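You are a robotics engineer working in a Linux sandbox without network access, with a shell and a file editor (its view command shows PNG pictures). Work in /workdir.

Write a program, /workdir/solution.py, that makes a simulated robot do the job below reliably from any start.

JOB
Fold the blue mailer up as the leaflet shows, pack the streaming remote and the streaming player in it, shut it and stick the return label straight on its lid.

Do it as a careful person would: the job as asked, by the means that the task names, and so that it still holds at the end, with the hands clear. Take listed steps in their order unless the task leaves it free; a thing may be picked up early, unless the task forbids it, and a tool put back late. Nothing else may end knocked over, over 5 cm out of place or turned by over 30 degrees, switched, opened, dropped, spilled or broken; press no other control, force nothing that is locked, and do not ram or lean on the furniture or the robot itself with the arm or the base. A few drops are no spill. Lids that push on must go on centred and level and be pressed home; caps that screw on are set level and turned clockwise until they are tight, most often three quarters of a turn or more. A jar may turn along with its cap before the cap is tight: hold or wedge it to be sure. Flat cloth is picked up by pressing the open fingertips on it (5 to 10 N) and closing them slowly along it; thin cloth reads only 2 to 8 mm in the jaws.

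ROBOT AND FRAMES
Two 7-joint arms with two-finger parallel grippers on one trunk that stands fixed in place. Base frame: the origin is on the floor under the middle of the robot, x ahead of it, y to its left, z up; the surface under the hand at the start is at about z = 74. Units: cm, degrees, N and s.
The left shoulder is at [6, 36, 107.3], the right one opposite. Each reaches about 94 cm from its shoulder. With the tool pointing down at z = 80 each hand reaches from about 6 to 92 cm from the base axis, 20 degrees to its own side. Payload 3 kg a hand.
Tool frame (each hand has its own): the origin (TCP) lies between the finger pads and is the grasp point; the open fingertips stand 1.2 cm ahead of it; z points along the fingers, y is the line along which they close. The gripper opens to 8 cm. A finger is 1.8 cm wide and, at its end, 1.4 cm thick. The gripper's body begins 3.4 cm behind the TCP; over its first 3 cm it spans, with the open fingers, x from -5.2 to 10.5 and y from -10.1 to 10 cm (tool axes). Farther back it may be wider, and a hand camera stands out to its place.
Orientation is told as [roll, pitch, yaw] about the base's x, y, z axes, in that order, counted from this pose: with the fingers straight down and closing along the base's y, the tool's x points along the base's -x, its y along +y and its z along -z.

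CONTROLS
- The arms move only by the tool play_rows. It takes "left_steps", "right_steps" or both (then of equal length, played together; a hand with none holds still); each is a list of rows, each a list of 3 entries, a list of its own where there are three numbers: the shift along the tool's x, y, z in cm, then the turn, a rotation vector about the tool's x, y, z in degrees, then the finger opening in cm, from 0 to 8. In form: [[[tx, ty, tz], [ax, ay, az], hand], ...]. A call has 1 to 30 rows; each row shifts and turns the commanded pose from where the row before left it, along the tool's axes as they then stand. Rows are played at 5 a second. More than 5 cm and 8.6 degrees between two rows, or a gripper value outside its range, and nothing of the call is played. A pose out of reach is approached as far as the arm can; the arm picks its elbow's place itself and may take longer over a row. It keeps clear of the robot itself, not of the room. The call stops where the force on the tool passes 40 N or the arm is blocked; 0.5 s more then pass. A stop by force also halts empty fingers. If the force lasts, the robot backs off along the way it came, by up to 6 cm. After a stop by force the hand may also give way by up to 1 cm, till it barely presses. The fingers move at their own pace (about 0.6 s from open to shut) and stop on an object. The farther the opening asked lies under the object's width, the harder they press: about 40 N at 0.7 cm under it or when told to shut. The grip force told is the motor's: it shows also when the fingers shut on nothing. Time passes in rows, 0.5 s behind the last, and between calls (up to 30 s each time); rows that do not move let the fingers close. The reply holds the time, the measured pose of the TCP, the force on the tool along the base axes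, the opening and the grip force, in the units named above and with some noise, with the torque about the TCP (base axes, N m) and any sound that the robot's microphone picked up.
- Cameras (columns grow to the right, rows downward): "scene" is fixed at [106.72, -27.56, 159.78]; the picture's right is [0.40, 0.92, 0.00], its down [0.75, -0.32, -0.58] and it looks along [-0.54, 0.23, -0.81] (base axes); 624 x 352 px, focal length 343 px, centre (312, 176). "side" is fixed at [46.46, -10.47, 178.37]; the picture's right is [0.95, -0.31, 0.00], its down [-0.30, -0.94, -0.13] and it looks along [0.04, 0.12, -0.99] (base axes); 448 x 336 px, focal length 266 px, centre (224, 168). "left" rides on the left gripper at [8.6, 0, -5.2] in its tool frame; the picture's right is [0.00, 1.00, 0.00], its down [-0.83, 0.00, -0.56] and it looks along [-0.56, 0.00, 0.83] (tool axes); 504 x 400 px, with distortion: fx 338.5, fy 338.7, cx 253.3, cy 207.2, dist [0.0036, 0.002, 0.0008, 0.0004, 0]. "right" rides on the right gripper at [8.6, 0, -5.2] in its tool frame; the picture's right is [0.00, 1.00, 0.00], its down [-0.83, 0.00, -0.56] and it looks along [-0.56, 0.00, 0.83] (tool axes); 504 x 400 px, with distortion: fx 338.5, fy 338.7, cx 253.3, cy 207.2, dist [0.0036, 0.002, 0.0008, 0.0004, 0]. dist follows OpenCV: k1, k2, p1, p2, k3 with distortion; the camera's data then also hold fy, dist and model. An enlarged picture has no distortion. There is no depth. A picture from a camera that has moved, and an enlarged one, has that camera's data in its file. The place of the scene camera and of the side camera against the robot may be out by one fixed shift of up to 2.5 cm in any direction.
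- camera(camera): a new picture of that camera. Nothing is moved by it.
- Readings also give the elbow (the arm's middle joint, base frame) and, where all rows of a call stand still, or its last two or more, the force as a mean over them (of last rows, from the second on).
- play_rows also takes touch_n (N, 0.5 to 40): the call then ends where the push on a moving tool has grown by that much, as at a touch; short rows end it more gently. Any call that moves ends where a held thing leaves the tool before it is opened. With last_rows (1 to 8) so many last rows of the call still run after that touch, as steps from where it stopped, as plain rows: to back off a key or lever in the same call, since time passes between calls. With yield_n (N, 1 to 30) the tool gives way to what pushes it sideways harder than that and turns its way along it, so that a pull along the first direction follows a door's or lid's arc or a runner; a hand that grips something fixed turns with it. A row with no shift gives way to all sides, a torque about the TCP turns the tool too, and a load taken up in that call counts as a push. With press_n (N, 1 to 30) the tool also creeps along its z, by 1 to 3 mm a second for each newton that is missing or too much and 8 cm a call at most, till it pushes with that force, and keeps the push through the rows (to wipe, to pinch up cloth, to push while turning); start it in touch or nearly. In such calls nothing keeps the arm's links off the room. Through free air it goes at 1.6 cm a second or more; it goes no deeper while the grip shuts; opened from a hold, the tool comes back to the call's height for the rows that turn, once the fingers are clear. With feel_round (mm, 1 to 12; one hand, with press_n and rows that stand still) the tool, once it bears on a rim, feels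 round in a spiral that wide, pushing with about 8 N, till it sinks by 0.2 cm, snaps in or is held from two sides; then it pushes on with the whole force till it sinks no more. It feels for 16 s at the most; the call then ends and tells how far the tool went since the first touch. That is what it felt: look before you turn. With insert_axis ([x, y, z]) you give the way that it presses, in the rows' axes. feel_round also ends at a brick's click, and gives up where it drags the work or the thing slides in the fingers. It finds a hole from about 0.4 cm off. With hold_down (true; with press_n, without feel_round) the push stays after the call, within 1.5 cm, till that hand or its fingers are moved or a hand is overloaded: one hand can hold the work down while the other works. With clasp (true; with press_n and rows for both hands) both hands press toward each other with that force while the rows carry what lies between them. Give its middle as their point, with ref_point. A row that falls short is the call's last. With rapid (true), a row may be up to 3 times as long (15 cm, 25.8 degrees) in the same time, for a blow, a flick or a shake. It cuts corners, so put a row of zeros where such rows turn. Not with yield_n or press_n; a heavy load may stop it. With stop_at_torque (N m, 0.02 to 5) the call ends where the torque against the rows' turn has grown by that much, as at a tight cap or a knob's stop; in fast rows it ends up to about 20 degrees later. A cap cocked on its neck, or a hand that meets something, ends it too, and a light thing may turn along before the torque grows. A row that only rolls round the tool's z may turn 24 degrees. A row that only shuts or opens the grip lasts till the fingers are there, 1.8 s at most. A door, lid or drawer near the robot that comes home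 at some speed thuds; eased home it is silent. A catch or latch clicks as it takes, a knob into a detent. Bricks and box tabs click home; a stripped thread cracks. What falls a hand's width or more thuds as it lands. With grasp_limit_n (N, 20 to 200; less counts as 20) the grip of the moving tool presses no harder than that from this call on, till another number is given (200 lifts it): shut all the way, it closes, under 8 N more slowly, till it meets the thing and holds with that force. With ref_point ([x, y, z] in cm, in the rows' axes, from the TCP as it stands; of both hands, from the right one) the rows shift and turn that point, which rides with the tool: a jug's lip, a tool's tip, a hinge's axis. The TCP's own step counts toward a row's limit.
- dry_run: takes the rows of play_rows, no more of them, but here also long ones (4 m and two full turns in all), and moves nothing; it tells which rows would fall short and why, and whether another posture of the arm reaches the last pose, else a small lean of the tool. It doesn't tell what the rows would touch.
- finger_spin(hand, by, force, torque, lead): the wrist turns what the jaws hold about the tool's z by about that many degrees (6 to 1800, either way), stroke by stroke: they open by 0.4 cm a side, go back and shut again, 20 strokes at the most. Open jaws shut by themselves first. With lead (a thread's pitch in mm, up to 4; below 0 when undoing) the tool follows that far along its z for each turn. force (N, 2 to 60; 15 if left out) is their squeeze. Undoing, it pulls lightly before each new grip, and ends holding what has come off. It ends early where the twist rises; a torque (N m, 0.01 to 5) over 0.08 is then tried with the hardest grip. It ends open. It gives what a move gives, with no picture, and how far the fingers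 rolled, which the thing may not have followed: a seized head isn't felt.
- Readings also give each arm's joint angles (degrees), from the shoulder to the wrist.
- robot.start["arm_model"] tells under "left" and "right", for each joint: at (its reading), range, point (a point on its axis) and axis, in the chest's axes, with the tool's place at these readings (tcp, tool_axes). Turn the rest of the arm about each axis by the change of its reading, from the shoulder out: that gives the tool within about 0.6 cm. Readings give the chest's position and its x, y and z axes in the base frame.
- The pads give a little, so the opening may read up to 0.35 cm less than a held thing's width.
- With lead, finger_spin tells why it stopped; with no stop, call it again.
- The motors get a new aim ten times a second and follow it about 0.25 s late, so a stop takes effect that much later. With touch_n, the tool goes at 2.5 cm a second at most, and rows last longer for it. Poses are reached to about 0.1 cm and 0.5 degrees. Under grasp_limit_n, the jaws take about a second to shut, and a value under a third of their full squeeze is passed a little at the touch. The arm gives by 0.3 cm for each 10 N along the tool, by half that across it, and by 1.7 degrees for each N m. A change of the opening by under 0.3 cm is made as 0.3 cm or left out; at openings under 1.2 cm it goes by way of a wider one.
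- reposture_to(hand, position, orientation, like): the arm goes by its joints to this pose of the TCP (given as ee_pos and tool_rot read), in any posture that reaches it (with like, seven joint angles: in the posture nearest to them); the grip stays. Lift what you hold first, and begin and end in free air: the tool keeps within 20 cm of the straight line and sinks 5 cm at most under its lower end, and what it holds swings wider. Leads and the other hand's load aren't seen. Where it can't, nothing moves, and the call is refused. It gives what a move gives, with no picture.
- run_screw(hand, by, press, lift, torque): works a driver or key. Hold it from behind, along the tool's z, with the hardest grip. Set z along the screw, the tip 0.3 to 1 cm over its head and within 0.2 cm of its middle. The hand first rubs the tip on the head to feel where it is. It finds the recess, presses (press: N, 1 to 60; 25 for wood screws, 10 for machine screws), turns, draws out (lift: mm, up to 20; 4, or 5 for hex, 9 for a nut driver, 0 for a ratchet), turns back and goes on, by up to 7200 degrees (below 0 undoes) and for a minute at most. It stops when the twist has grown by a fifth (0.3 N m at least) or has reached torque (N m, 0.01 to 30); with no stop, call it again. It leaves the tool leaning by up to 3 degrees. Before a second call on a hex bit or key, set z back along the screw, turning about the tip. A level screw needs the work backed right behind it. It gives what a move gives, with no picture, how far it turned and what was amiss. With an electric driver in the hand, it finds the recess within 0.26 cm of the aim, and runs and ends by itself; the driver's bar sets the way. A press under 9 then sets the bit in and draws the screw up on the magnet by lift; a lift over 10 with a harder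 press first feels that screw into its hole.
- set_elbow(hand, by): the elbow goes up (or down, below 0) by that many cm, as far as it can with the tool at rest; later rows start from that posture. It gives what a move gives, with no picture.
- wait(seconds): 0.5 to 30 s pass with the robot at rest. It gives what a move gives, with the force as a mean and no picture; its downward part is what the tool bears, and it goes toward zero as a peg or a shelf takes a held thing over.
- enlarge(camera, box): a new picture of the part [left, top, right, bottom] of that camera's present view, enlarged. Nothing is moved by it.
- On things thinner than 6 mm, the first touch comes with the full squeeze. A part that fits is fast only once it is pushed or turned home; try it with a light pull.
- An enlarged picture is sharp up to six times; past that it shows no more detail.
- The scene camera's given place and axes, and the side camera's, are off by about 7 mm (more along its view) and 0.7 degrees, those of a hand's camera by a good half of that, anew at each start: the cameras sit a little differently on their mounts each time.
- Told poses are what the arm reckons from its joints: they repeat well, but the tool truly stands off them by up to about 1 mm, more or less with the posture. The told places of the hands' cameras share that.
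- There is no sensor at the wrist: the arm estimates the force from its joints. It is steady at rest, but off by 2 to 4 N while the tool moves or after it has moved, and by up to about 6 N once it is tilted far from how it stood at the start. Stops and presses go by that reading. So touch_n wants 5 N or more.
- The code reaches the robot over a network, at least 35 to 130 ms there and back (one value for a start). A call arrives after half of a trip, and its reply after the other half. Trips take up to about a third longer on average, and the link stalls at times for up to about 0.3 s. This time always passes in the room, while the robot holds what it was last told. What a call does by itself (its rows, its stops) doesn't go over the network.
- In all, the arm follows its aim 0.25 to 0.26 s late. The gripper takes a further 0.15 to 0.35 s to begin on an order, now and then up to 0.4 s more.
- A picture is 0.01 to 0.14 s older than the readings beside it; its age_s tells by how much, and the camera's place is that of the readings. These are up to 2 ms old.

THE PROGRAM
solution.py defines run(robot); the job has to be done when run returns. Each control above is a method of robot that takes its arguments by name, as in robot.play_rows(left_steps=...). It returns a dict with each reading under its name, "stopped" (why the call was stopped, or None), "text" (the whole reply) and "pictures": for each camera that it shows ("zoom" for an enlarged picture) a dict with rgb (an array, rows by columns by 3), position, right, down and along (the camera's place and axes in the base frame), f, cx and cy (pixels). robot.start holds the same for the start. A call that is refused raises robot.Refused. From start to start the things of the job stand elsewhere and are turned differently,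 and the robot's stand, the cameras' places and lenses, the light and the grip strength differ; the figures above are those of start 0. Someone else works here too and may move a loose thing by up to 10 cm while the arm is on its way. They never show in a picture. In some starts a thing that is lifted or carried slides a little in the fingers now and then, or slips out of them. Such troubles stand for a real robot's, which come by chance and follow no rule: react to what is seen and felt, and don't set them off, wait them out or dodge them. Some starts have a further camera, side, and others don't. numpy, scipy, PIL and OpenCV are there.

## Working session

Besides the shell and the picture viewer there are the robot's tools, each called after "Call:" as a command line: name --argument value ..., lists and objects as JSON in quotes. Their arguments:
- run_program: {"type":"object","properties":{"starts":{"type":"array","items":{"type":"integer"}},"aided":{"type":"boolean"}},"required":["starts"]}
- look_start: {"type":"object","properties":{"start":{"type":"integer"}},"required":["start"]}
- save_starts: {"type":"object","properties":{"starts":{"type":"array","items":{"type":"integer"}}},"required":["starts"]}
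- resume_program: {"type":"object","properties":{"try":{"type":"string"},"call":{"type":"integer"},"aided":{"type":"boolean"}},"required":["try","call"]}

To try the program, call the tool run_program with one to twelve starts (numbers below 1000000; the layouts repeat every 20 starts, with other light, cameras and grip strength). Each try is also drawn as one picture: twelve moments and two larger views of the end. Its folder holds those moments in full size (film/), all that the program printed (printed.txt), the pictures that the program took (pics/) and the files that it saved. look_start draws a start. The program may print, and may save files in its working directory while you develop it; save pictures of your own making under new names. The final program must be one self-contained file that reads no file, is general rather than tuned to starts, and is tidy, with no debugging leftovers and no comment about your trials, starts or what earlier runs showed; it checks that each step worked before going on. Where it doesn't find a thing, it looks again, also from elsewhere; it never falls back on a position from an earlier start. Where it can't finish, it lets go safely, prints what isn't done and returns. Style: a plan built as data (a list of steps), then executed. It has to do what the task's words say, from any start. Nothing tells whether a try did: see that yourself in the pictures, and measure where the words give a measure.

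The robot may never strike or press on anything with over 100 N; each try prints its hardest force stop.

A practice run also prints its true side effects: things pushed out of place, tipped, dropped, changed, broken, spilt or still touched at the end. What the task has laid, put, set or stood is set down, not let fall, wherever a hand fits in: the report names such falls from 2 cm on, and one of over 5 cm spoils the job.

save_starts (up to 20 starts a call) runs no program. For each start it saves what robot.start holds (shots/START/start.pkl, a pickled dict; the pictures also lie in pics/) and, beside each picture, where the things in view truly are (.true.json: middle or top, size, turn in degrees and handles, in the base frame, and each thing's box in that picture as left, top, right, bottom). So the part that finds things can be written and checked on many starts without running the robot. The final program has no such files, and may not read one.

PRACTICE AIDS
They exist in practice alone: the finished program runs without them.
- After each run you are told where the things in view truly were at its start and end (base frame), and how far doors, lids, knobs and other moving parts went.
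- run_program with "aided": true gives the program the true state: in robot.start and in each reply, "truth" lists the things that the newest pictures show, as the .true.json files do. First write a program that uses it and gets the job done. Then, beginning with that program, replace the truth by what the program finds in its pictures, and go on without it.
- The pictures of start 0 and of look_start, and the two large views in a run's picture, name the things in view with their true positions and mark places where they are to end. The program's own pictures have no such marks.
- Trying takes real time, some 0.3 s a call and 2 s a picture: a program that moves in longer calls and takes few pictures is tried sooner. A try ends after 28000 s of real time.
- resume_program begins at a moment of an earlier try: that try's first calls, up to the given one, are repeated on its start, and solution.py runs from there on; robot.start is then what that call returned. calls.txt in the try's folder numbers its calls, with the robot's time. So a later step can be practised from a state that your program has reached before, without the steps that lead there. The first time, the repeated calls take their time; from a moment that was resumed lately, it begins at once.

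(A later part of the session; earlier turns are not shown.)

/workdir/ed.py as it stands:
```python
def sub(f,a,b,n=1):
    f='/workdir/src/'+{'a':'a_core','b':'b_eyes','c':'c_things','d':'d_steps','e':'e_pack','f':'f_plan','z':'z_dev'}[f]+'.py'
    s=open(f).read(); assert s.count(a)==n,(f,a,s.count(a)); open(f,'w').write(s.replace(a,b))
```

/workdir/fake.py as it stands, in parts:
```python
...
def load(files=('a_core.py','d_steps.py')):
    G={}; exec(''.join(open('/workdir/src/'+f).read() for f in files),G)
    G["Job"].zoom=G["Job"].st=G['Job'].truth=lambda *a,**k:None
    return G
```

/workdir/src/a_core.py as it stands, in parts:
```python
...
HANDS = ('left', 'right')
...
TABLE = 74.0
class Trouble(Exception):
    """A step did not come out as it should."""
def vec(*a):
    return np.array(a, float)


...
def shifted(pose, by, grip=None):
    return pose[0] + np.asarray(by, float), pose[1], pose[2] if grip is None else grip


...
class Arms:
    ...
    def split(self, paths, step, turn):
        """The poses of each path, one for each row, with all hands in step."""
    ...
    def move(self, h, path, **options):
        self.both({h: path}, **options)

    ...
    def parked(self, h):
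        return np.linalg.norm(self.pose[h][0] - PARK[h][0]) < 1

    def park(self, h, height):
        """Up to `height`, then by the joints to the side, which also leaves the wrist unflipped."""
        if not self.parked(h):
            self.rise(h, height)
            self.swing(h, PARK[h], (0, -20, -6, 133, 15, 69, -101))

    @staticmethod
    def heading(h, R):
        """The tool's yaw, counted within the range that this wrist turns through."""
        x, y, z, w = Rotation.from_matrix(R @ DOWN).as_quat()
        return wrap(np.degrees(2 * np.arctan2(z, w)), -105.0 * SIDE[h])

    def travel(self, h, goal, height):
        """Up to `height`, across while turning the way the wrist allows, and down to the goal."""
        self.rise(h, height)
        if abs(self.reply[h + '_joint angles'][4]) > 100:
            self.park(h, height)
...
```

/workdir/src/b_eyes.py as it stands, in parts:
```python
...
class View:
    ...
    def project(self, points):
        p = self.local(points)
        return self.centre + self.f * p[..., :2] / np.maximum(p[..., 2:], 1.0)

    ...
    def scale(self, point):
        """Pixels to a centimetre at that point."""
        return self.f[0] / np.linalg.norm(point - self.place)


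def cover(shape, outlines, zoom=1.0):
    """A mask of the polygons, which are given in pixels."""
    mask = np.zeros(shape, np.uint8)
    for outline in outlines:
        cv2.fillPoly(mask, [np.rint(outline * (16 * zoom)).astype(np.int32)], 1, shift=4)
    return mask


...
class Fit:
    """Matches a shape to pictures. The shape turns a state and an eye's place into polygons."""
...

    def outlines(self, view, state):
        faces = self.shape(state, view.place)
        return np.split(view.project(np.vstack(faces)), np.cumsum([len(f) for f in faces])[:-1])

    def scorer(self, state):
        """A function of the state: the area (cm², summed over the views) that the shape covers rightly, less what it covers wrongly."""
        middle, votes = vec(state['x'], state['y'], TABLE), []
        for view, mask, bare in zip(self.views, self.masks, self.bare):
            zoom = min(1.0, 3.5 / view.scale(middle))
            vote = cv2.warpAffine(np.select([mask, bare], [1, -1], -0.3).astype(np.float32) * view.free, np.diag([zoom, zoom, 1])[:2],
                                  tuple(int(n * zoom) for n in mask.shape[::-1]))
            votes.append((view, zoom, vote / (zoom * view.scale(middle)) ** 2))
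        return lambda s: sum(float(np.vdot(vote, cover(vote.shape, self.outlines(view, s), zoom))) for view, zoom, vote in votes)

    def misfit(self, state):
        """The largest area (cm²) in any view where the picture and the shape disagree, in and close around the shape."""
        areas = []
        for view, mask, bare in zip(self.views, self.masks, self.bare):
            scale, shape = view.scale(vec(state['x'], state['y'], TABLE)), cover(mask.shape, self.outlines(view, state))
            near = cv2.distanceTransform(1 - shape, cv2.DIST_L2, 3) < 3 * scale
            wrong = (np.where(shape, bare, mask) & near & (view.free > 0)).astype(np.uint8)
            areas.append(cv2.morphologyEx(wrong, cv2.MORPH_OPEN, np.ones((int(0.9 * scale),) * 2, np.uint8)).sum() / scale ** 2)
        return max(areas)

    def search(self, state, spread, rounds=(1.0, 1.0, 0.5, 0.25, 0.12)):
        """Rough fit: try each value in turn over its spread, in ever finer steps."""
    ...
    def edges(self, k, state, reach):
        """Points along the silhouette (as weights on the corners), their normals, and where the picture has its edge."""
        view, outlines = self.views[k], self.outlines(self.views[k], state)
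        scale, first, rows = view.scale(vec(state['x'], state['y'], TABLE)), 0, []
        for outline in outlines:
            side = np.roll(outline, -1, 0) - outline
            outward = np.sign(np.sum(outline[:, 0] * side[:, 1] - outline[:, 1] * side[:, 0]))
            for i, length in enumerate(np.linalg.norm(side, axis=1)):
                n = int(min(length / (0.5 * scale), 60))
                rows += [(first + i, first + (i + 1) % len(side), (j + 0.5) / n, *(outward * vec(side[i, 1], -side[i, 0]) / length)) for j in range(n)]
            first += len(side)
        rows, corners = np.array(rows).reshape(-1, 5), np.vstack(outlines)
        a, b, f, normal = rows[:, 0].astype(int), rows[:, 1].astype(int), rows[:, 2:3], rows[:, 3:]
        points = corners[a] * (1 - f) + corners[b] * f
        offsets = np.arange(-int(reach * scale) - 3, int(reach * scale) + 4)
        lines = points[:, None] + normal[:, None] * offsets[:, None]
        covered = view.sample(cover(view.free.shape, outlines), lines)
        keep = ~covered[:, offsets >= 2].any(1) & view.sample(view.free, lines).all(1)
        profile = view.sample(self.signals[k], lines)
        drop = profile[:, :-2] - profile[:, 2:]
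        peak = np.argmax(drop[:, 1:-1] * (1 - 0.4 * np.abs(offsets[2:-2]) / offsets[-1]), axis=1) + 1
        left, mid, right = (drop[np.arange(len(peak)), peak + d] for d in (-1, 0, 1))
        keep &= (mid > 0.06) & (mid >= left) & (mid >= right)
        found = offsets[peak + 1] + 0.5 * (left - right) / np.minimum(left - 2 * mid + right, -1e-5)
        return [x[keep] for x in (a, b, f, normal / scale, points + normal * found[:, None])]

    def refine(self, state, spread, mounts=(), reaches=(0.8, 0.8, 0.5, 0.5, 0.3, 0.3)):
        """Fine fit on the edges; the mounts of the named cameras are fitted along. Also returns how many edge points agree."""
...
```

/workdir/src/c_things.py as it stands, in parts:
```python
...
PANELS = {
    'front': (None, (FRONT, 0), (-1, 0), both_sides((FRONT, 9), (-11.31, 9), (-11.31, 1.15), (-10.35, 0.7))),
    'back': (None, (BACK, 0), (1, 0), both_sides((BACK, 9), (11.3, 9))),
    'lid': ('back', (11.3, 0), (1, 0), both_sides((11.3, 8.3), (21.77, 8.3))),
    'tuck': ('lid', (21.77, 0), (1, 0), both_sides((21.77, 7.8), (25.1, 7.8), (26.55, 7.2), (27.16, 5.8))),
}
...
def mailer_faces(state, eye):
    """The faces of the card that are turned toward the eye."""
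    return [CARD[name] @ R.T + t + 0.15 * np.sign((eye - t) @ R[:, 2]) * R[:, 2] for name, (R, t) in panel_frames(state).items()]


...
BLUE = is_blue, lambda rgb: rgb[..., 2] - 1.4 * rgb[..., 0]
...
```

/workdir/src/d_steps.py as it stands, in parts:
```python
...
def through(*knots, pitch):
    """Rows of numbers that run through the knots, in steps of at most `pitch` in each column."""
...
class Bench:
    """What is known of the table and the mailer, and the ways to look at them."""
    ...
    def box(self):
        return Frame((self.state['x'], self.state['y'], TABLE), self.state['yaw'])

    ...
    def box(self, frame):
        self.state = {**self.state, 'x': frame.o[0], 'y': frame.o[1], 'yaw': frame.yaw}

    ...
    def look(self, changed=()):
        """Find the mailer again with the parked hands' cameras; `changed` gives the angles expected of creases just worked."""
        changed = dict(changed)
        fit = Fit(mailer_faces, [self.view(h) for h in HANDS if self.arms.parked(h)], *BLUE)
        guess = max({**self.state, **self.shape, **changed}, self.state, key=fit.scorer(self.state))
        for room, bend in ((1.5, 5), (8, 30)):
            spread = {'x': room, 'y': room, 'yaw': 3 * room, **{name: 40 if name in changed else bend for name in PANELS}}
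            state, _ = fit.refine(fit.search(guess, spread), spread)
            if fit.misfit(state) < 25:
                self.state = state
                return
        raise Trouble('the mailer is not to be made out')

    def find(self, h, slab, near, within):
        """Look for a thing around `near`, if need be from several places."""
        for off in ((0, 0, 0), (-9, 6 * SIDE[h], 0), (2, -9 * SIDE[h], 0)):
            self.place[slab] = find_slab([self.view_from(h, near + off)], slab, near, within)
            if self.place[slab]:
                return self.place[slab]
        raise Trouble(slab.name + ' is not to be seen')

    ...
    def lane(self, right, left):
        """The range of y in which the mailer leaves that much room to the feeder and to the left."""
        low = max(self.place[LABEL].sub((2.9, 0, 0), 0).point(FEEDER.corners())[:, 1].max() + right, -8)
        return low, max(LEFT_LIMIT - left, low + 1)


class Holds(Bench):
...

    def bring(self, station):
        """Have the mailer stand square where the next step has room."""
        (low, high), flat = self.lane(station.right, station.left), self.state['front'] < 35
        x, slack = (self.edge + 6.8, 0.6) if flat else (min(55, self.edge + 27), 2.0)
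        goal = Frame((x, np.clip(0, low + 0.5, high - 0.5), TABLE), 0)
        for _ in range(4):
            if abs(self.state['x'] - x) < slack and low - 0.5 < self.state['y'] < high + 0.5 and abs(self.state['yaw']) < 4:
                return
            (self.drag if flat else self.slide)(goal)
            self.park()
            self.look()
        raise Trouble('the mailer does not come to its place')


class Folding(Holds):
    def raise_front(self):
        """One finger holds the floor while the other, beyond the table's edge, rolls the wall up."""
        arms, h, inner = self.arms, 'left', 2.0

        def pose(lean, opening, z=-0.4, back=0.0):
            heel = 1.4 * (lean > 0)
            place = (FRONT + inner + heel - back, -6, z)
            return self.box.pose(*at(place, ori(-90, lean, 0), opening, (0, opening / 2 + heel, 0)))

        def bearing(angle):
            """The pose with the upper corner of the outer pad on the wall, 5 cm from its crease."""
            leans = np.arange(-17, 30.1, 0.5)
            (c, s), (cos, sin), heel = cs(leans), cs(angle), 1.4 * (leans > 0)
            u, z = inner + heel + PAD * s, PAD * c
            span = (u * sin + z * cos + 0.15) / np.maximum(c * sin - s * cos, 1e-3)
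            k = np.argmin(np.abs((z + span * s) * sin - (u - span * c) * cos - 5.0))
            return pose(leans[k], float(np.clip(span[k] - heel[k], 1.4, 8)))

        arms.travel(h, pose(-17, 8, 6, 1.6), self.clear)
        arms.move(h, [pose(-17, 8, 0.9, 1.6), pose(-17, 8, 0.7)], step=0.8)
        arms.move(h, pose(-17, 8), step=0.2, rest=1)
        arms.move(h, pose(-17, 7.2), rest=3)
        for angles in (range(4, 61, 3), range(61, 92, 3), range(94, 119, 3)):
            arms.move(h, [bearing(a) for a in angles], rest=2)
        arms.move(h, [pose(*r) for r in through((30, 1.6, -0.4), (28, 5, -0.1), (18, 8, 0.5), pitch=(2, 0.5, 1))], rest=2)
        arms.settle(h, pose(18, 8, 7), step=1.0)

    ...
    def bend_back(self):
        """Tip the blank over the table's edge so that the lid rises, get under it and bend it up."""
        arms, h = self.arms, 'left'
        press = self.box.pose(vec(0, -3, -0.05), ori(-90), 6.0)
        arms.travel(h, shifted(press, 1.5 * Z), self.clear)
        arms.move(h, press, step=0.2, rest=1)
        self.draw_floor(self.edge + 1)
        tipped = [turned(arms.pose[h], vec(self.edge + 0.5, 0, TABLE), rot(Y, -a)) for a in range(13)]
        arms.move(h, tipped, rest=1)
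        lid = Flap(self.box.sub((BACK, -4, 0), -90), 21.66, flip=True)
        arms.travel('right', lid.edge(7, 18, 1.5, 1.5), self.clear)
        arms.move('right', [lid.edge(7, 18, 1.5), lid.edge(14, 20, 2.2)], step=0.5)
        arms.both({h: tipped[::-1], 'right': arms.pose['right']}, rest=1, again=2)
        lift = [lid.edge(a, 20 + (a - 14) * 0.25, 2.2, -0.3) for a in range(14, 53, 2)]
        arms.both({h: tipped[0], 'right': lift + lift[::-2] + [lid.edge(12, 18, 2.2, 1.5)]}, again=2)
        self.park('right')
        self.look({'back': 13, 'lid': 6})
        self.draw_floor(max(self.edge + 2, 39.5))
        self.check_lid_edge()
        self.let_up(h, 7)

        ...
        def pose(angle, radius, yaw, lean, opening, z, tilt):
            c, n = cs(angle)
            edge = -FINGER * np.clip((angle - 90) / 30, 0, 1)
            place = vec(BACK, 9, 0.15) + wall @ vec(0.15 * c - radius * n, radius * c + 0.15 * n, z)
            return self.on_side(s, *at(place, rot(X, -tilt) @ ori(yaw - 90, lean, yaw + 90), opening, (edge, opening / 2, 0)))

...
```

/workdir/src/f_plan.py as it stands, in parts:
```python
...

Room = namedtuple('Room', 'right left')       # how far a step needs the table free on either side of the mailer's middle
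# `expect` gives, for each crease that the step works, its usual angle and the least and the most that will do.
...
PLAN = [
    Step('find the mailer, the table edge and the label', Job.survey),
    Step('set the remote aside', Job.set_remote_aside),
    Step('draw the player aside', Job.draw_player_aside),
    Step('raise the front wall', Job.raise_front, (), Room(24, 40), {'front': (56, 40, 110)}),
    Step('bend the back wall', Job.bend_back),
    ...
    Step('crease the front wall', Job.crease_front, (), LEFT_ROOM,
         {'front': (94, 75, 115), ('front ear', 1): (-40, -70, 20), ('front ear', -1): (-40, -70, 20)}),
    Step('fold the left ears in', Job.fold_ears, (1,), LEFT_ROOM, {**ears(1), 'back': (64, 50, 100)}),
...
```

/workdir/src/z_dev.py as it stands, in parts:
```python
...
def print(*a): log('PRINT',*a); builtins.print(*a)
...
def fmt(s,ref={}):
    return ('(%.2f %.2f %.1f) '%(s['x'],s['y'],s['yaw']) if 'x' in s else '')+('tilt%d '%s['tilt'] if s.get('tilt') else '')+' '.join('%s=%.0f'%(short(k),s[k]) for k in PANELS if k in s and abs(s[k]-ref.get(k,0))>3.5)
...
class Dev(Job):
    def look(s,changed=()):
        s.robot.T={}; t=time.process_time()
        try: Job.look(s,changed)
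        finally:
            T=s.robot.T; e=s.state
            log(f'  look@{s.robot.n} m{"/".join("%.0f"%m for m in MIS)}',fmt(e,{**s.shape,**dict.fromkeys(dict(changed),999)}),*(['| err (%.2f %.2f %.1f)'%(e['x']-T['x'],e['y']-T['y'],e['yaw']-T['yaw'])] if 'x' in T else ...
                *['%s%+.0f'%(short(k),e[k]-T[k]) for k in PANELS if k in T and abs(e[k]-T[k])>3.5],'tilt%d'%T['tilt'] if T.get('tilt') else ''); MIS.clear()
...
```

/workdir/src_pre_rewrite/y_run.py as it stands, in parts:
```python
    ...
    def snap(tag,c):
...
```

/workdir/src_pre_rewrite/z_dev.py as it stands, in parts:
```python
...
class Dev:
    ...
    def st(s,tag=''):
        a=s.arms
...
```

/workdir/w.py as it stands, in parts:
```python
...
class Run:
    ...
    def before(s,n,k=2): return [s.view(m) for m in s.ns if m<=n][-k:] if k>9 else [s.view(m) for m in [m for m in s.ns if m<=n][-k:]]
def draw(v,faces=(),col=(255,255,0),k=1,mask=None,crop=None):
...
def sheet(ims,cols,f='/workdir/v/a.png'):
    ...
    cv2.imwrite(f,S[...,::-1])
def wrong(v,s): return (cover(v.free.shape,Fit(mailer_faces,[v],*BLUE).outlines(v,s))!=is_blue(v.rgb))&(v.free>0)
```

```bash
cd /workdir; ./lg 3 170
```

```text
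/workdir/runs/083_start12
PRINT set the remote aside: the remote is not in the fingers
== 3 raise the front wall @79 t145 real133
  look@93 m0 (43.19 -3.20 4.0)  | err (-0.01 0.00 0.0) 
  look@106 m0 (42.09 -3.58 1.1)  | err (-0.01 -0.08 0.1) 
  look@120 m0 (42.52 -3.63 1.0) F=59 | err (0.02 -0.03 -0.0) 
== 4 bend the back wall @120 t236 real262
  look@124 m0 (37.64 -3.91 -8.4)  | err (-0.04 -0.09 0.1) 
  look@126 m0 (36.49 -3.96 -9.5)  | err (-0.03 -0.06 0.0) tilt1
  look@136 m0 (36.23 -4.02 -9.6) B=14 lid=5 | err (-0.06 -0.12 0.1) 
  look@138 m0 (38.30 -4.12 -9.4) B=11 lid=5 | err (-0.06 -0.22 0.2) 
  look@140 m0 (38.92 -4.09 -9.1) F=51 B=11 lid=5 | err (-0.05 -0.19 0.4) 
  look@142 m0 (39.24 -4.10 -8.9) F=49 B=11 lid=5 RFE=4 | err (-0.05 -0.18 0.3) F-4 RFE+4 
  look@148 m18 (39.28 -3.87 -9.1) LFE=12 RFE=4 | err (-0.12 0.03 -0.1) RFE+4 tilt11
== 5 raise the back wall @148 t292 real365
  look@152 m0 (39.22 -3.92 -9.0) F=52 B=11 lid=5 | err (-0.06 -0.09 0.2) 
  look@168 m1 (39.19 -3.88 -9.2) F=52 B=71 lid=7 | err (-0.01 -0.08 -0.2) 
== 6 crease the front wall @168 t344 real442
  look@181 m0 (55.40 0.16 -0.4) B=66 | err (0.10 0.06 -0.4) 
  STOP@187 crease_front:868 stopped in row 16 (right hand): the force on the tool changed by as much as was asked; the commanded pose now 
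  look@197 m3 (56.12 0.20 1.6) F=77 B=66 LFE=-2 RFE=-2 | err (0.02 0.00 0.6) 
== 7 fold the left ears in @197 t417 real538
  look@224 m21 (56.15 0.26 2.0) F=100 B=60 LFE=76 LBE=86 RFE=-35 | err (0.05 -0.04 -0.0) RFE-33 
== 8 fold the right ears in @224 t490 real719
  look@237 m17 (55.24 2.10 0.2) F=102 B=60 RFE=-33 | err (0.04 0.00 0.2) 
  look@264 m25 (55.32 2.39 0.3) F=101 B=56 RT=4 RFE=-1 RBE=37 | err (0.12 -0.01 0.3) 
PRINT fold the right ears in: the crease ('back ear', -1) stands at 37 degrees
  look@266 m23 (55.32 2.40 0.3) F=100 B=56 RFE=-1 RBE=89 | err (0.12 0.00 0.3) 
== 8 fold the right ears in @266 t586 real935
  look@293 m22 (55.41 2.88 0.3) F=100 B=57 RFE=-1 RBE=93 | err (0.01 0.08 0.3) 
PRINT fold the right ears in: the crease ('front ear', -1) stands at -1 degrees
  look@295 m23 (55.42 2.89 0.3) F=100 B=58 RFE=-1 RBE=93 | err (0.02 0.09 0.3) 
== 8 fold the right ears in @295 t657 real1117
  look@322 m21 (55.52 3.20 0.5) F=100 B=59 RFE=-1 RBE=97 | err (0.02 0.00 0.5) 
PRINT fold the right ears in: the crease ('front ear', -1) stands at -1 degrees
  look@324 m20 (55.53 3.19 0.5) F=100 B=59 RT=4 RFE=-1 RBE=97 | err (0.03 -0.01 0.5) 
== 8 fold the right ears in @324 t729 real1303
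  look@351 m20 (55.61 3.46 0.4) F=99 B=59 RT=4 RFE=-1 RBE=99 | err (0.11 0.06 0.4) 
PRINT fold the right ears in: the crease ('front ear', -1) stands at -1 degrees
END @351 real1478
/workdir/runs/083_start17
== 3 raise the front wall @64 t119 real108
  look@79 m0 (31.94 -3.78 9.1)  | err (-0.06 -0.08 0.1) 
  look@92 m0 (32.40 -2.40 2.2) RT=5 | err (-0.10 -0.10 0.2) 
  look@106 m0 (34.91 -2.32 2.4) F=42 RT=4 | err (-0.09 -0.02 0.4) RT+4 
== 4 bend the back wall @106 t214 real259
  look@110 m0 (27.83 -2.64 -9.1) F=39 | err (-0.07 -0.02 0.1) F+5 tilt1
  look@112 m0 (26.53 -2.66 -9.6) F=34 | err (-0.08 0.04 0.2) tilt1
  look@122 m1 (26.27 -2.83 -9.8) B=14 lid=5 | err (-0.04 -0.21 0.1) F+20 tilt1
  look@125 m0 (36.39 -2.98 -9.2) F=49 lid=5 | err (-0.11 -0.06 0.0) F+16 RFE-5 
  look@127 m0 (39.24 -3.07 -9.4) F=43 lid=4 RFE=-6 | err (-0.10 -0.07 0.2) F+10 RFE-7 
PRINT bend the back wall: there is no room for a finger under the lid's edge
  look@133 m4 (40.26 -3.24 -9.3) F=48 lid=4 LFE=5 RFE=7 | err (-0.14 -0.04 -0.3) tilt7
== 4 bend the back wall @133 t277 real369
  look@138 m6 (27.99 -3.95 -14.4) F=61 B=9 | err (-0.09 -0.09 0.1) F+33 tilt1
  look@140 m2 (26.51 -4.03 -9.0) B=10 RFE=-4 | err (-0.07 -0.15 0.2) F+30 RFE-5 tilt2
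  look@150 m1 (26.33 -4.01 -9.3) F=49 B=14 lid=4 RFE=-6 | err (-0.08 -0.11 0.0) F+17 RFE-7 tilt1
  look@153 m0 (36.05 -4.47 -8.6) F=50 lid=5 | err (-0.08 -0.07 0.0) F+18 RFE-4 
  look@155 m0 (39.24 -4.63 -8.7) F=44 lid=5 RFE=-4 | err (-0.06 -0.07 -0.0) F+12 RFE-6 
PRINT bend the back wall: there is no room for a finger under the lid's edge
  look@161 m0 (40.28 -4.65 -9.4) F=32 B=6 lid=5 | err (-0.12 -0.05 -0.4) 
== 4 bend the back wall @161 t342 real481
  look@166 m6 (28.10 -5.25 -14.5) B=10 | err (-0.09 -0.03 0.1) F+30 tilt1
  look@168 m4 (26.44 -5.32 -9.0) B=11 | err (-0.06 -0.10 0.3) F+29 tilt2
  look@178 m1 (26.23 -5.33 -9.1) B=15 lid=5 | err (-0.07 -0.11 0.1) F+21 RFE-4 tilt1
  look@181 m0 (35.98 -5.75 -8.3) F=49 lid=5 RFE=-4 | err (-0.07 -0.03 0.1) F+16 RFE-5 
  look@183 m0 (39.23 -5.92 -8.9) F=43 lid=4 RFE=-5 | err (-0.06 -0.04 0.1) F+11 RFE-6 
PRINT bend the back wall: there is no room for a finger under the lid's edge
  look@189 m1 (40.21 -5.95 -9.2) F=46 LFE=8 RFE=9 | err (-0.09 -0.05 -0.2) RFE+7 tilt7
== 4 bend the back wall @189 t408 real585
  look@194 m2 (28.08 -6.50 -14.2) B=9 | err (-0.08 -0.02 -0.2) F+33 tilt1
  look@196 m2 (26.42 -6.62 -9.3) B=10 | err (-0.09 -0.05 -0.1) F+32 tilt2
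  look@206 m1 (26.28 -6.66 -9.5) B=15 lid=4 | err (-0.07 -0.15 0.0) F+21 RFE-4 tilt2
  look@209 m0 (36.13 -7.02 -8.9) F=44 lid=5 RFE=-6 | err (-0.11 -0.01 -0.0) F+12 RFE-7 
  look@211 m0 (39.12 -7.11 -9.0) F=42 lid=4 RFE=-6 | err (-0.07 -0.03 0.2) F+10 RFE-7 
PRINT bend the back wall: there is no room for a finger under the lid's edge
END @215 real687
```

```bash
cd /workdir; ./lo 083_start17 3 150 | grep raise_front; ./lo 083_start17 4 150 | head -22;  ./lo 083_start12 1 150 | head -32; ./lo 083_start12 6 150 | grep crease_front
```

```text
   [raise_front:803 @93] l:[-8.9 -5.9  4.7] F[ 0 -1  1] g8.00 | (32.50 -2.34 1.8) 
   [raise_front:804 @94] l:[-7.2 -6.  -0.5] F[0 0 0] g8.00 | (32.50 -2.34 1.8) 
   [raise_front:805 @95] l:[-7.2 -6.  -0.9] F[-2  3 12] g8.00 | (32.52 -2.38 2.1) 
   [raise_front:806 @96] l:[-6.8 -6.  -0.8] F[ 2  1 12] g7.25 | (32.60 -2.40 1.9) 
   [raise_front:808 @97] l:[-6.  -6.1  1.6] F[-1  0  7] g5.81 | (32.68 -2.42 2.1) F=55
   [raise_front:808 @98] l:[-4.9 -6.1  1.8] F[-5  1 11] g3.67 | (33.10 -2.36 2.5) F=79
   [raise_front:808 @99] l:[-4.1 -6.1  1.6] F[-8  3 19] g2.15 | (34.68 -2.28 2.7) F=74
   [raise_front:809 @100] l:[-7.2 -6.   2.5] F[0 0 0] g8.00 | (35.00 -2.30 2.4) F=42
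   [raise_front:810 @101] l:[-7.2 -6.   8.9] F[0 0 0] g8.00 | (35.00 -2.30 2.4) F=42
== 4 bend the back wall @106 t214 real259
   [bend_back:827 @107] l:[-0.2 -3.1  1.6] F[1 1 1] g6.01 | (35.00 -2.30 2.4) F=42
   [bend_back:828 @108] l:[ 0.  -3.1  0.3] F[ 0  3 12] g6.01 | (35.02 -2.30 2.1) F=42
   [draw_floor:817 @109] l:[-8.8 -2.7  0.4] F[ 4 -1 10] g6.01 | (27.90 -2.62 -9.2) tilt1 F=33
  look@110 m0 (27.83 -2.64 -9.1) F=39 | err (-0.07 -0.02 0.1) F+5 tilt1
   [draw_floor:817 @111] l:[-2.5 -3.2  0.4] F[4 1 9] g6.01 | (26.60 -2.70 -9.8) tilt1 F=33
  look@112 m0 (26.53 -2.66 -9.6) F=34 | err (-0.08 0.04 0.2) tilt1
   [bend_back:831 @113] l:[-1.3 -3.   0.2] F[ 0  2 14] g6.01 | (26.44 -2.70 -9.6) tilt13 F=33 RFE=5
   [bend_back:833 @114] r:[28.7 -4.   1.1] F[0 1 0] g0.00 | (26.40 -2.70 -9.4) tilt13 F=33 RFE=5
   [bend_back:834 @115] r:[26.5 -4.   3. ] F[ 0  1 -1] g0.00 | (26.40 -2.70 -9.4) tilt13 F=33 RFE=5
   [bend_back:835 @116] l:[-1.3 -3.   0.4] F[-2  1 11] g6.01 r:[26.5 -4.   3. ] F[ 1  2 -2] g0.00 | (26.44 -2.70 -9.6) tilt2 F=33 B=7 lid=6
   [bend_back:837 @117] l:[-1.5 -3.   0.4] F[-2  1 12] g6.01 r:[25.9 -4.   3.7] F[0 0 2] g0.00 | (26.30 -2.62 -9.9) tilt1 F=33 B=12 lid=4
   [bend_back:837 @118] l:[-1.5 -3.   0.4] F[-2  2 13] g6.01 r:[28.3 -3.9  2.4] F[-1  1  0] g0.00 | (26.30 -2.62 -9.9) tilt1 F=33 B=12 lid=4
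   [park:184 @119] r:[28.3 -4.  15. ] F[ 0  1 -1] g0.00 | (26.30 -2.62 -9.9) tilt1 F=33 B=12
  look@122 m1 (26.27 -2.83 -9.8) B=14 lid=5 | err (-0.04 -0.21 0.1) F+20 tilt1
   [draw_floor:817 @123] l:[10.5 -0.8  0.3] F[-4  0 10] g6.01 | (35.10 -2.90 -9.8) F=33 B=4 lid=4
   [draw_floor:817 @124] l:[12.  -0.5  0.3] F[-5  0 11] g6.01 | (36.50 -2.92 -9.2) F=33 lid=4
  look@125 m0 (36.39 -2.98 -9.2) F=49 lid=5 | err (-0.11 -0.06 0.0) F+16 RFE-5 
   [draw_floor:817 @126] l:[ 5.1 -1.6  0.3] F[-4  1 11] g6.01 | (39.34 -3.00 -9.6) F=33 lid=4
  look@127 m0 (39.24 -3.07 -9.4) F=43 lid=4 RFE=-6 | err (-0.10 -0.07 0.2) F+10 RFE-7 
PRINT bend the back wall: there is no room for a finger under the lid's edge
   [let_go:1255 @128] l:[ 2.3 -1.8  4.9] F[0 0 1] g8.00 | (40.38 -3.18 -9.5) tilt7 F=33 B=6 lid=4
== 1 set the remote aside @28 t48 real40
  find@30 the remote ([47.25, 25.54, 74.0], 22.1) true [47.3, 25.4, 74.8] 22.0 tilt 0
   [hover:1090 @31] l:[-6.5 31.2 15. ] F[1 0 2] g8.01 | (55.30 -5.33 2.9) 
  find@32 the remote ([47.36, 25.52, 74.0], 22.3) true [47.3, 25.4, 74.8] 22.0 tilt 0
   [pick:1100 @33] l:[-6.4 31.2  3.1] F[0 0 1] g6.18 | (55.30 -5.33 2.9) 
   [pick:1101 @34] l:[-6.3 31.3  0.6] F[0 0 0] g6.18 | (55.30 -5.33 2.9) 
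   [pick:1102 @35] l:[-6.3 31.3  0.5] F[ 1 -1  0] g3.98 | (55.30 -5.33 2.9) 
   [pick:1103 @36] l:[-6.3 31.3  0.5] F[ 1 -1  0] g2.40 | (55.30 -5.33 2.9) 
   [carry:1107 @37] l:[-6.4 31.2  2.5] F[ 1 -1  1] g2.40 | (55.30 -5.33 2.9) 
PRINT set the remote aside: the remote is not in the fingers
   [let_go:1255 @38] l:[-6.3 31.3  7.5] F[0 0 1] g4.88 | (55.30 -5.33 2.9) 
   [park:184 @39] l:[-6.4 31.3 15. ] F[ 1 -1  0] g4.88 | (55.30 -5.33 2.9) 
  look@43 m0 (55.35 -5.35 3.0)  | err (0.05 -0.05 -0.0) 
== 1 set the remote aside @43 t74 real61
  find@45 the remote ([52.75, 32.95, 74.0], 21.9) true [52.8, 32.9, 74.8] 22.0 tilt 0
   [hover:1090 @46] l:[-0.5 38.4 15. ] F[ 0 -1  0] g7.99 | (55.30 -5.30 3.0) 
  find@47 the remote ([52.92, 32.99, 74.0], 22.0) true [52.8, 32.9, 74.8] 22.0 tilt 0
   [pick:1100 @48] l:[-0.4 38.4  3.1] F[1 0 1] g6.18 | (55.30 -5.33 2.9) 
   [pick:1101 @49] l:[-0.4 38.4  0.6] F[1 0 2] g6.18 | (55.30 -5.33 2.9) 
   [pick:1102 @50] l:[-0.4 38.5  0.7] F[1 0 1] g3.98 | (55.30 -5.33 2.9) 
   [pick:1103 @51] l:[-0.5 38.5  0.7] F[0 0 2] g3.54 | (55.30 -5.33 2.9) 
   [carry:1107 @52] l:[-0.4 38.4  2.5] F[1 1 0] g3.54 | (55.30 -5.33 2.9) 
   [carry:1107 @53] l:[-10.   54.6   2.5] F[-1  0  0] g3.54 | (55.30 -5.33 3.1) 
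   [set_remote_aside:1125 @54] l:[-9.9 54.5  0.7] F[ 1 -1  1] g3.54 | (55.30 -5.33 3.1) 
   [release:1113 @55] l:[-9.9 54.5  0.7] F[ 1 -1  1] g4.25 | (55.30 -5.33 3.1) 
   [let_up:695 @56] l:[-10.   54.5   4.6] F[0 0 1] g4.25 | (55.30 -5.33 3.1) 
   [hover:1090 @57] l:[-10.   54.6  13. ] F[2 1 0] g4.25 | (55.30 -5.30 3.0) 
   [hover:1090 @58] l:[-10.   54.6  15. ] F[0 0 1] g8.01 | (55.30 -5.30 3.0) 
  find@59 the remote ([42.53, 48.61, 74.0], -90.0) true [42.5, 48.5, 74.8] -90.0 tilt 0
  look@63 m0 (55.36 -5.36 3.0)  | err (0.06 -0.06 -0.0) 
   [crease_front:867 @185] r:[-10.4  -4.    2.9] F[ 0  1 -1] g0.00 | (55.32 0.14 -0.4) F=60 B=67
   [crease_front:868 @186] r:[-3.9 -4.   4.6] F[-3  1  2] g0.00 | (55.58 0.14 0.4) F=117 B=67
  STOP@187 crease_front:868 stopped in row 16 (right hand): the force on the tool changed by as much as was asked; the commanded pose now 
   [crease_front:868 @187] r:[-1.7 -3.9  3.2] F[-7 -1  8] g0.00 | (56.00 0.20 1.2) F=143 B=67 LFE=-12 RFE=-12
   [crease_front:870 @188] r:[-8.5 -4.   4.2] F[ 0  1 -2] g0.00 | (56.00 0.20 1.2) F=77 B=67
```

```bash
cd /workdir; cat > jl.py <<'E'
"jl RUN a b : joints, tool turn and text of calls"
import sys,pickle,glob,numpy as np
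np.set_printoptions(precision=1,suppress=True,linewidth=170)
C=pickle.load(open(glob.glob(f'/workdir/runs/{sys.argv[1]}*')[0]+'/calls.pkl','rb'))
for n in range(int(sys.argv[2]),int(sys.argv[3])+1):
    if n in C:
        k,kw,o=C[n]; H=[h for h in('left','right') if h+'_steps' in kw or kw.get('hand')==h]
        print(n,k[:5],'t',o['t'],*[f"{h[0]} n{len(kw.get(h+'_steps',[]))} p{np.array(o[h+'_ee_pos'])} r{np.array(o[h+'_tool_rot']).round().astype(int)} q{np.array(o[h+'_joint angles']).round().astype(int)}" for h in H])
E
python3 jl.py 083_start17 92 102;  python3 jl.py 083_start12 106 116
```

```text
93 play_ t 184.8 l n20 p[23.4 -8.7 79.9] r[ 17   0 -88] q[-58 -30 136 143  15  14 -19]
94 play_ t 187.3 l n10 p[25.  -8.7 74.7] r[ 17   0 -88] q[-70 -38 147 139  19   8 -23]
95 play_ t 189.3 l n7 p[25.1 -8.7 74.2] r[ 18   0 -88] q[-69 -39 147 138  19   7 -22]
96 play_ t 190.6 l n4 p[25.5 -8.7 74.3] r[ 18   0 -88] q[-70 -39 147 138  19   7 -23]
97 play_ t 195.4 l n21 p[27.1 -8.7 76.8] r[-19   0 -88] q[-91 -32 154 127  50  43 -65]
98 play_ t 198.5 l n13 p[28.4 -8.6 76.9] r[-30   0 -88] q[-88 -39 144 120  58  61 -73]
99 play_ t 201.3 l n11 p[29.1 -8.7 76.7] r[-30   0 -88] q[-89 -40 144 119  58  62 -73]
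100 play_ t 205.2 l n17 p[25.8 -8.7 77.6] r[-18   0 -88] q[-76 -35 140 128  57  48 -68]
101 play_ t 207.6 l n9 p[25.8 -8.7 84. ] r[-18   0 -88] q[-70 -26 132 131  48  51 -61]
102 play_ t 208.5 l n2 p[25.8 -8.7 90.2] r[-18   0 -88] q[-65 -16 126 132  37  54 -53]
107 play_ t 206.9 l n19 p[32.8 -9.7 80.1] r[ 17   0 -89] q[ 23  31  36 129 -69  34  26]
108 play_ t 210.2 l n10 p[34.6 -9.7 74.7] r[ 17   0 -89] q[ 26  40  30 124 -77  32  30]
109 play_ t 212.2 l n7 p[34.7 -9.7 74.2] r[ 18   0 -89] q[ 27  40  29 123 -79  32  33]
110 play_ t 213.7 l n4 p[35.  -9.8 74.3] r[ 18   0 -89] q[ 27  40  29 123 -78  32  32]
111 play_ t 218.5 l n21 p[36.7 -9.8 76.7] r[-19   0 -89] q[  1  54  51 114 -37  47 -16]
112 play_ t 221.7 l n13 p[38.  -9.7 76.8] r[-29   0 -89] q[ -1  61  54 107 -30  57 -23]
113 play_ t 224.4 l n11 p[38.7 -9.8 76.5] r[-30   0 -89] q[ -1  62  54 105 -30  58 -24]
114 play_ t 228.4 l n17 p[35.5 -9.7 77.3] r[-18   0 -89] q[  1  53  52 117 -37  46 -14]
115 play_ t 230.8 l n9 p[35.4 -9.6 83.8] r[-18   0 -89] q[ -4  47  60 119 -33  52 -15]
116 play_ t 231.8 l n2 p[35.4 -9.6 90.1] r[-18   0 -89] q[-10  41  67 119 -27  57 -16]
```

```bash
cd /workdir; cat > t.py <<'E'
from w import *
R=Run('083_start12'); ims=[]
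for n in (197,224,264):
    for v in R.before(n):
        s={**dict.fromkeys(PANELS,0.),'x':55.5,'y':1,'yaw':0}
        im=draw(v,k=2.4); c=(v.project(vec(57,1,76))*2.4).astype(int); ims.append(im[max(0,c[1]-330):c[1]+230,max(0,c[0]-250):c[0]+250])
sheet([ims[k] for k in (0,2,4,1,3,5)],3)
E
python3 t.py
```

```text
(no output)
```

View /workdir/v/a.png

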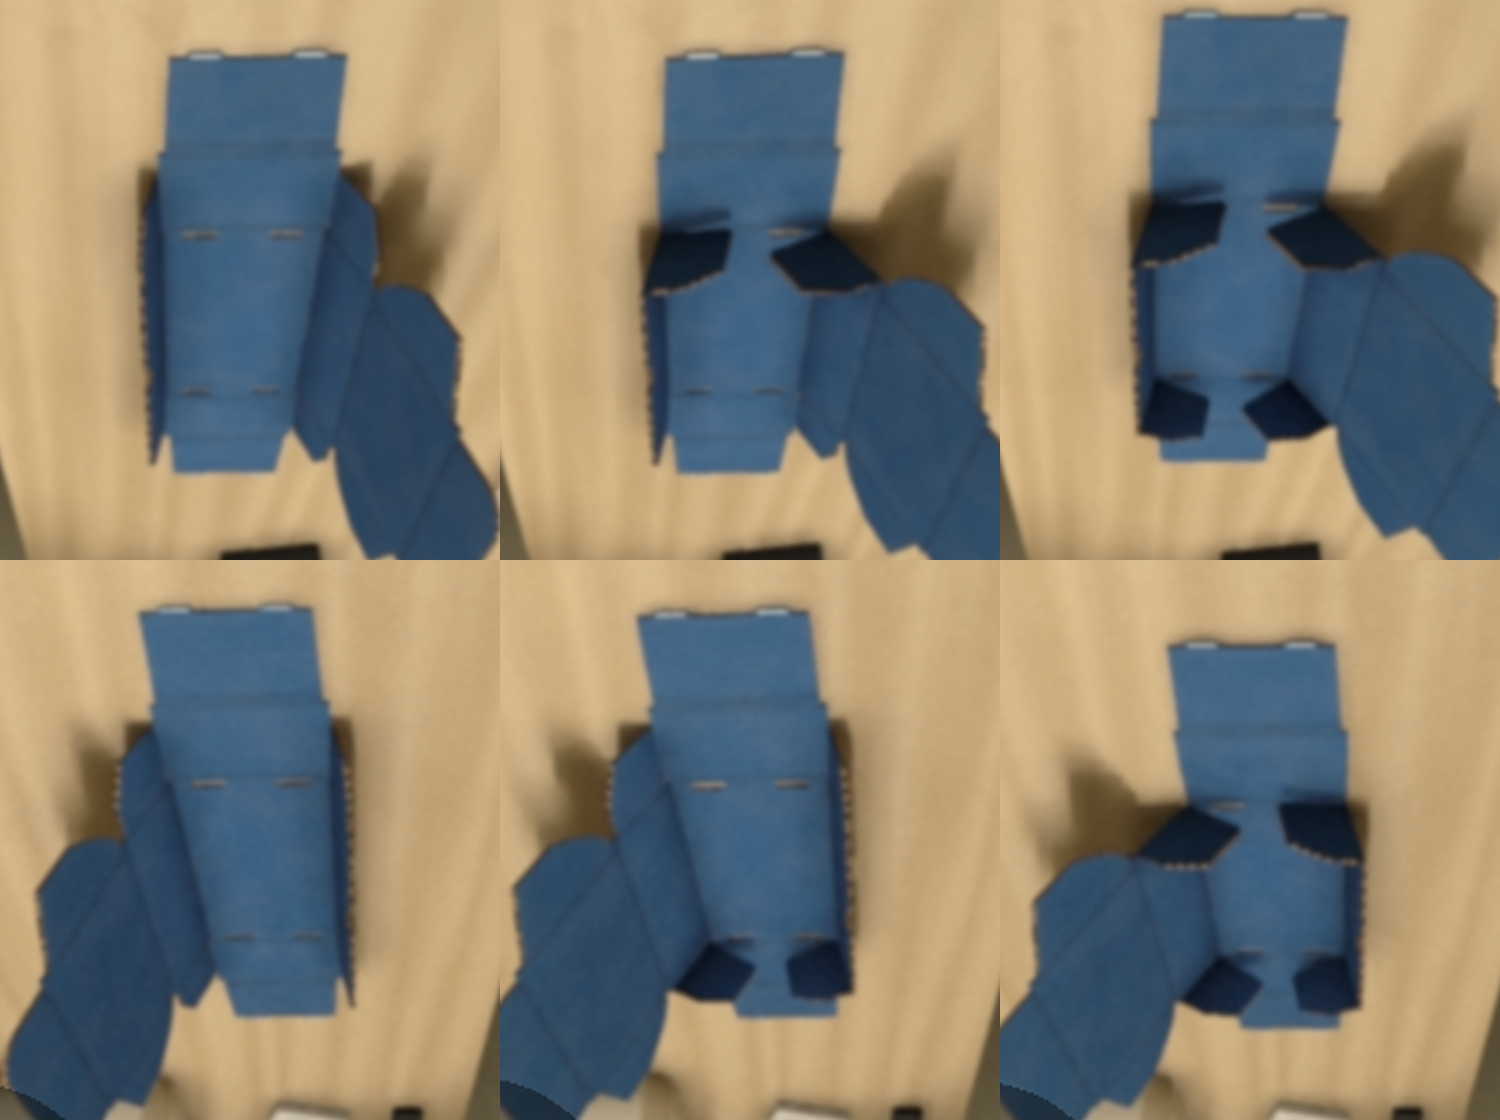

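```bash
cd /workdir; python3 - <<'E'
from ed import sub
s=open('src/b_eyes.py').read()
a=s.index("    def scorer(self, state):"); b=s.index("    def misfit(self, state):")
s=s[:a]+'''    def shading(self, view, state, size, zoom):
        """A small picture of how light the faces should be: light from above leaves the upright ones dark."""
        faces, picture = self.shape(state, view.place), np.zeros(size, np.float32)
        a, b, c = np.array([face[:3] for face in faces]).transpose(1, 0, 2)
        normal, middle = np.cross(b - a, c - b), np.array([face.sum(0) / len(face) for face in faces])
        upward = normal[:, 2] / np.linalg.norm(normal, axis=1) * np.sign(np.sum(normal * (view.place - a), axis=1))
        tones, outlines = np.interp(upward, (0, 0.25, 1), (0.36, 0.6, 1)), self.outlines(view, faces)
        for k in np.argsort(2 * middle[:, 2] - np.linalg.norm(middle - view.place, axis=1)):
            cv2.fillPoly(picture, [np.rint(outlines[k] * (16 * zoom)).astype(np.int32)], tones[k], shift=4)
        return picture

    def scorer(self, state):
        """A function of the state: the area (cm², summed over the views) that the shape covers rightly, less what it covers wrongly."""
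        middle, layers = vec(state['x'], state['y'], TABLE), []
        for view, mask, bare in zip(self.views, self.masks, self.bare):
            zoom = min(1.0, 3.5 / view.scale(middle))
            area, tone = view.free / (zoom * view.scale(middle)) ** 2, view.rgb[..., 2]
            full = np.dstack([np.select([mask, bare], [1, -1], -0.3) * area, mask * area, tone / np.percentile(np.append(tone[mask], 1), 85)])
            small = cv2.warpAffine(full.astype(np.float32), np.diag([zoom, zoom, 1])[:2], tuple(int(n * zoom) for n in mask.shape[::-1]))
            layers.append((view, zoom, *cv2.split(small)))

        def score(s):
            total = 0.0
            for view, zoom, vote, weight, tone in layers:
                shading = self.shading(view, s, vote.shape, zoom)
                on = np.flatnonzero(shading)
                total += vote.take(on).sum() - weight.take(on) @ np.clip(2.5 * np.abs(shading.take(on) - tone.take(on)) - 0.3, 0, 0.8)
            return total

        return score

'''+s[b:]
s=s.replace('''    def outlines(self, view, state):
        faces = self.shape(state, view.place)
        return''','''    @staticmethod
    def outlines(view, faces):
        return''')
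s=s.replace("cover(mask.shape, self.outlines(view, state))","cover(mask.shape, self.outlines(view, self.shape(state, view.place)))")
s=s.replace('''        view, outlines = self.views[k], self.outlines(self.views[k], state)
''','''        view = self.views[k]
        outlines = self.outlines(view, self.shape(state, view.place))
''')
s=s.replace('''def cover(shape, outlines, zoom=1.0):''','''def cover(shape, outlines):''').replace("np.rint(outline * (16 * zoom))","np.rint(outline * 16)")
open('src/b_eyes.py','w').write(s)
sub('f',"{'front': (94, 75, 115), ('front ear', 1): (-40, -70, 20), ('front ear', -1): (-40, -70, 20)}","{'front': (82, 68, 115), ('front ear', 1): (-5, -70, 30), ('front ear', -1): (-5, -70, 30)}")
sub('z',"        s.robot.T={}; t=time.process_time()\n","        s.robot.T={}; before=dict(s.state)\n")
sub('z',"            T=s.robot.T; e=s.state\n","            T=s.robot.T; e=s.state; s.robot.calls['look',s.robot.n]=(before,dict(s.shape),dict(changed),dict(T),sum(s.arms.parked(h) for h in HANDS),dict(e))\n")
s=open('w.py').read().replace("Fit(mailer_faces,[v],*BLUE).outlines(v,s)","Fit.outlines(v,mailer_faces(s,v.place))")
s+='''
def relook(R,n,state,shape,changed,k=2):
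    "the program's look on saved pictures"
    J=Bench.__new__(Bench); vs={v.name:v for v in R.before(n,k)}; J.state,J.shape=state,shape; J.view=lambda h:vs[h]
    J.arms=type('A',(),{'parked':lambda s,h:h in vs})(); t=time.time()
    try: J.look(changed); m=Fit(mailer_faces,list(vs.values()),*BLUE).misfit(J.state)
    except Trouble: m=-1
    return J.state,m,time.time()-t
'''
open('w.py','w').write(s)
E
cat > t.py <<'E'
from w import *
R=Run('083_start12')
for n,k in ((168,5),(197,6),(224,7),(237,8),(264,8)):
    J=R.snap[k]['job']; st=dict(J['state']); 
    if n==197: st.update(x=55.4,y=.16,yaw=-.4)
    if n>230: st.update(x=55.2,y=2,yaw=0)
    ch={a:b[0] for a,b in PLAN[k].expect.items()} if n!=237 else {}
    s,m,t=relook(R,n,st,J['shape'],ch); print(n,fmt(s),'m%.0f t%.1f'%(m,t))
E
python3 t.py; ./lo 083_start12 7 170 | tail -3;  ./lo 083_start12 8 170 | sed -n 28,34p
```

```text
168 (39.20 -3.84 -9.2) F=52 B=71 lid=7 m1 t1.5
197 (56.12 0.20 1.6) F=77 B=66 lid=7 m3 t1.6
224 (56.15 0.27 2.0) F=95 B=59 lid=9 LFE=60 LBE=86 RFE=-33 m20 t1.6
237 (55.24 2.10 0.2) F=95 B=60 lid=8 LFE=73 LBE=88 RFE=-31 m17 t1.6
264 (55.31 2.40 0.3) F=96 B=56 lid=8 LFE=72 LBE=87 RFE=52 RBE=90 m22 t1.4
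   [unpinch:710 @219] r:[-6.  -8.4  8.3] F[ 1  1 -2] g4.99 | (56.10 0.31 2.0) F=78 B=61 LFE=75 LBE=86 RFE=-2
   [park:184 @220] r:[-6.  -8.5 26.8] F[ 0  2 -3] g4.99 | (56.10 0.31 2.0) F=78 B=61 LFE=75 RFE=-2
  look@224 m21 (56.15 0.26 2.0) F=100 B=60 LFE=76 LBE=86 RFE=-35 | err (0.05 -0.04 -0.0) RFE-33 
   [fold_front_ear:913 @254] r:[ -4.4 -12.5   8.2] F[ 2  2 -3] g0.00 | (55.22 2.42 0.2) F=86 B=58 RFE=75 RBE=86
   [park:184 @255] r:[ -4.4 -12.5  26.1] F[ 0  0 -1] g0.00 | (55.21 2.42 0.0) F=86 B=58 RFE=75 RBE=86
   [unpinch:709 @258] l:[-5.7  6.   3.9] F[ 2 -1  1] g4.99 | (55.21 2.42 0.0) F=78 B=58 RFE=75 RBE=86
   [unpinch:710 @259] l:[-6.   8.4  8.3] F[ 1 -2  2] g4.99 | (55.21 2.42 0.0) F=78 B=58 RFE=75 RBE=86
   [park:184 @260] l:[-6.   8.5 26. ] F[ 2 -1  0] g4.99 | (55.21 2.42 0.0) F=78 B=58 RFE=75
  look@264 m25 (55.32 2.39 0.3) F=101 B=56 RT=4 RFE=-1 RBE=37 | err (0.12 -0.01 0.3) 
PRINT fold the right ears in: the crease ('back ear', -1) stands at 37 degrees
```

```bash
cd /workdir; python3 - <<'E'
from ed import sub
s=open('src/d_steps.py').read()
a=s.index("        guess = max({**self.state, **self.shape, **changed}"); b=s.index("    def find(self, h, slab")
s=s[:a]+'''        score, found = fit.scorer(self.state), []
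        guesses = sorted(({**self.state, **self.shape, **changed}, {**self.state, **changed}), key=score, reverse=True)
        for guess, room, bend in ((guesses[0], 1.5, 6), (guesses[1], 1.5, 6), (guesses[0], 8, 30), (self.state, 8, 30)):
            spread = {'x': room, 'y': room, 'yaw': 3 * room, **{name: 40 if name in changed else bend for name in PANELS}}
            found.append(fit.refine(fit.search(guess, spread), spread)[0])
            misfit = fit.misfit(max(found, key=score))
            if misfit < 8:
                break
        if misfit > 25:
            raise Trouble('the mailer is not to be made out')
        self.state = max(found, key=score)

'''+s[b:]
open('src/d_steps.py','w').write(s)

sub('d',"def pose(lean, opening, z=-0.4, back=0.0):","def pose(lean, opening, z=-0.8, back=0.0):")
sub('d',"through((30, 1.6, -0.4), (28, 5, -0.1)","through((30, 1.6, -0.8), (28, 5, -0.2)")
sub('d','''        self.look({'back': 13, 'lid': 6})
''','''        self.look({'back': 13, 'lid': 6})
        arms.move(h, shifted(arms.pose[h], -1.25 * self.box.M[:, 0], 3.5), step=0.3, rest=2)
''')
sub('d','''        """Have the mailer stand square where the next step has room."""
        (low, high), flat = self.lane(station.right, station.left), self.state['front'] < 35
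        x, slack = (self.edge + 6.8, 0.6) if flat else (min(55, self.edge + 27), 2.0)
''','''        """Have the mailer stand square where the next step has room."""
        low, high = self.lane(room.right, room.left)
        x, slack = (self.edge + 6.8, 0.6) if room.at_edge else (min(55, self.edge + 27), 2.0)
''')
sub('d',"def bring(self, station):","def bring(self, room):")
sub('d',"(self.drag if flat else self.slide)(goal)","(self.drag if self.state['back'] < 30 else self.slide)(goal)")
sub('f',"Room = namedtuple('Room', 'right left')       # how far a step needs the table free on either side of the mailer's middle","# How far a step needs the table free on either side of the mailer's middle, and whether the front wall has to overhang the table.\nRoom = namedtuple('Room', 'right left at_edge', defaults=(False,))")
sub('f',"Room(24, 40), {'front': (56, 40, 110)}","Room(24, 40, True), {'front': (56, 47, 110)}")
E
python3 t.py; ./mk
```

```text
168 (39.20 -3.88 -9.2) F=52 B=72 lid=7 m1 t1.4
197 (56.12 0.20 1.6) F=77 B=66 lid=7 m3 t1.4
224 (56.15 0.26 2.0) F=78 B=60 lid=8 LFE=74 LBE=86 m6 t1.4
237 (55.24 2.10 0.2) F=77 B=60 lid=8 LFE=74 LBE=89 m5 t4.3
264 (55.31 2.40 0.3) F=78 B=56 lid=8 LFE=71 LBE=87 RFE=77 RBE=89 m12 t5.6
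```

```bash
cd /workdir; python3 - <<'E'
from ed import sub
sub('d',"(186, 5, 0), pitch=3)","(168, 5, 0), pitch=3)")
sub('d',"rest=2, touch_n=30)","rest=2, touch_n=30, again=4)")
sub('f',"{'front': (82, 68, 115), ('front ear', 1): (-5, -70, 30), ('front ear', -1): (-5, -70, 30)}","{'front': (90, 72, 115), ('front ear', 1): (-20, -70, 30), ('front ear', -1): (-20, -70, 30)}")
E
./mk from=083_start12:6
```

```text
resume 083_start12 call 168
```

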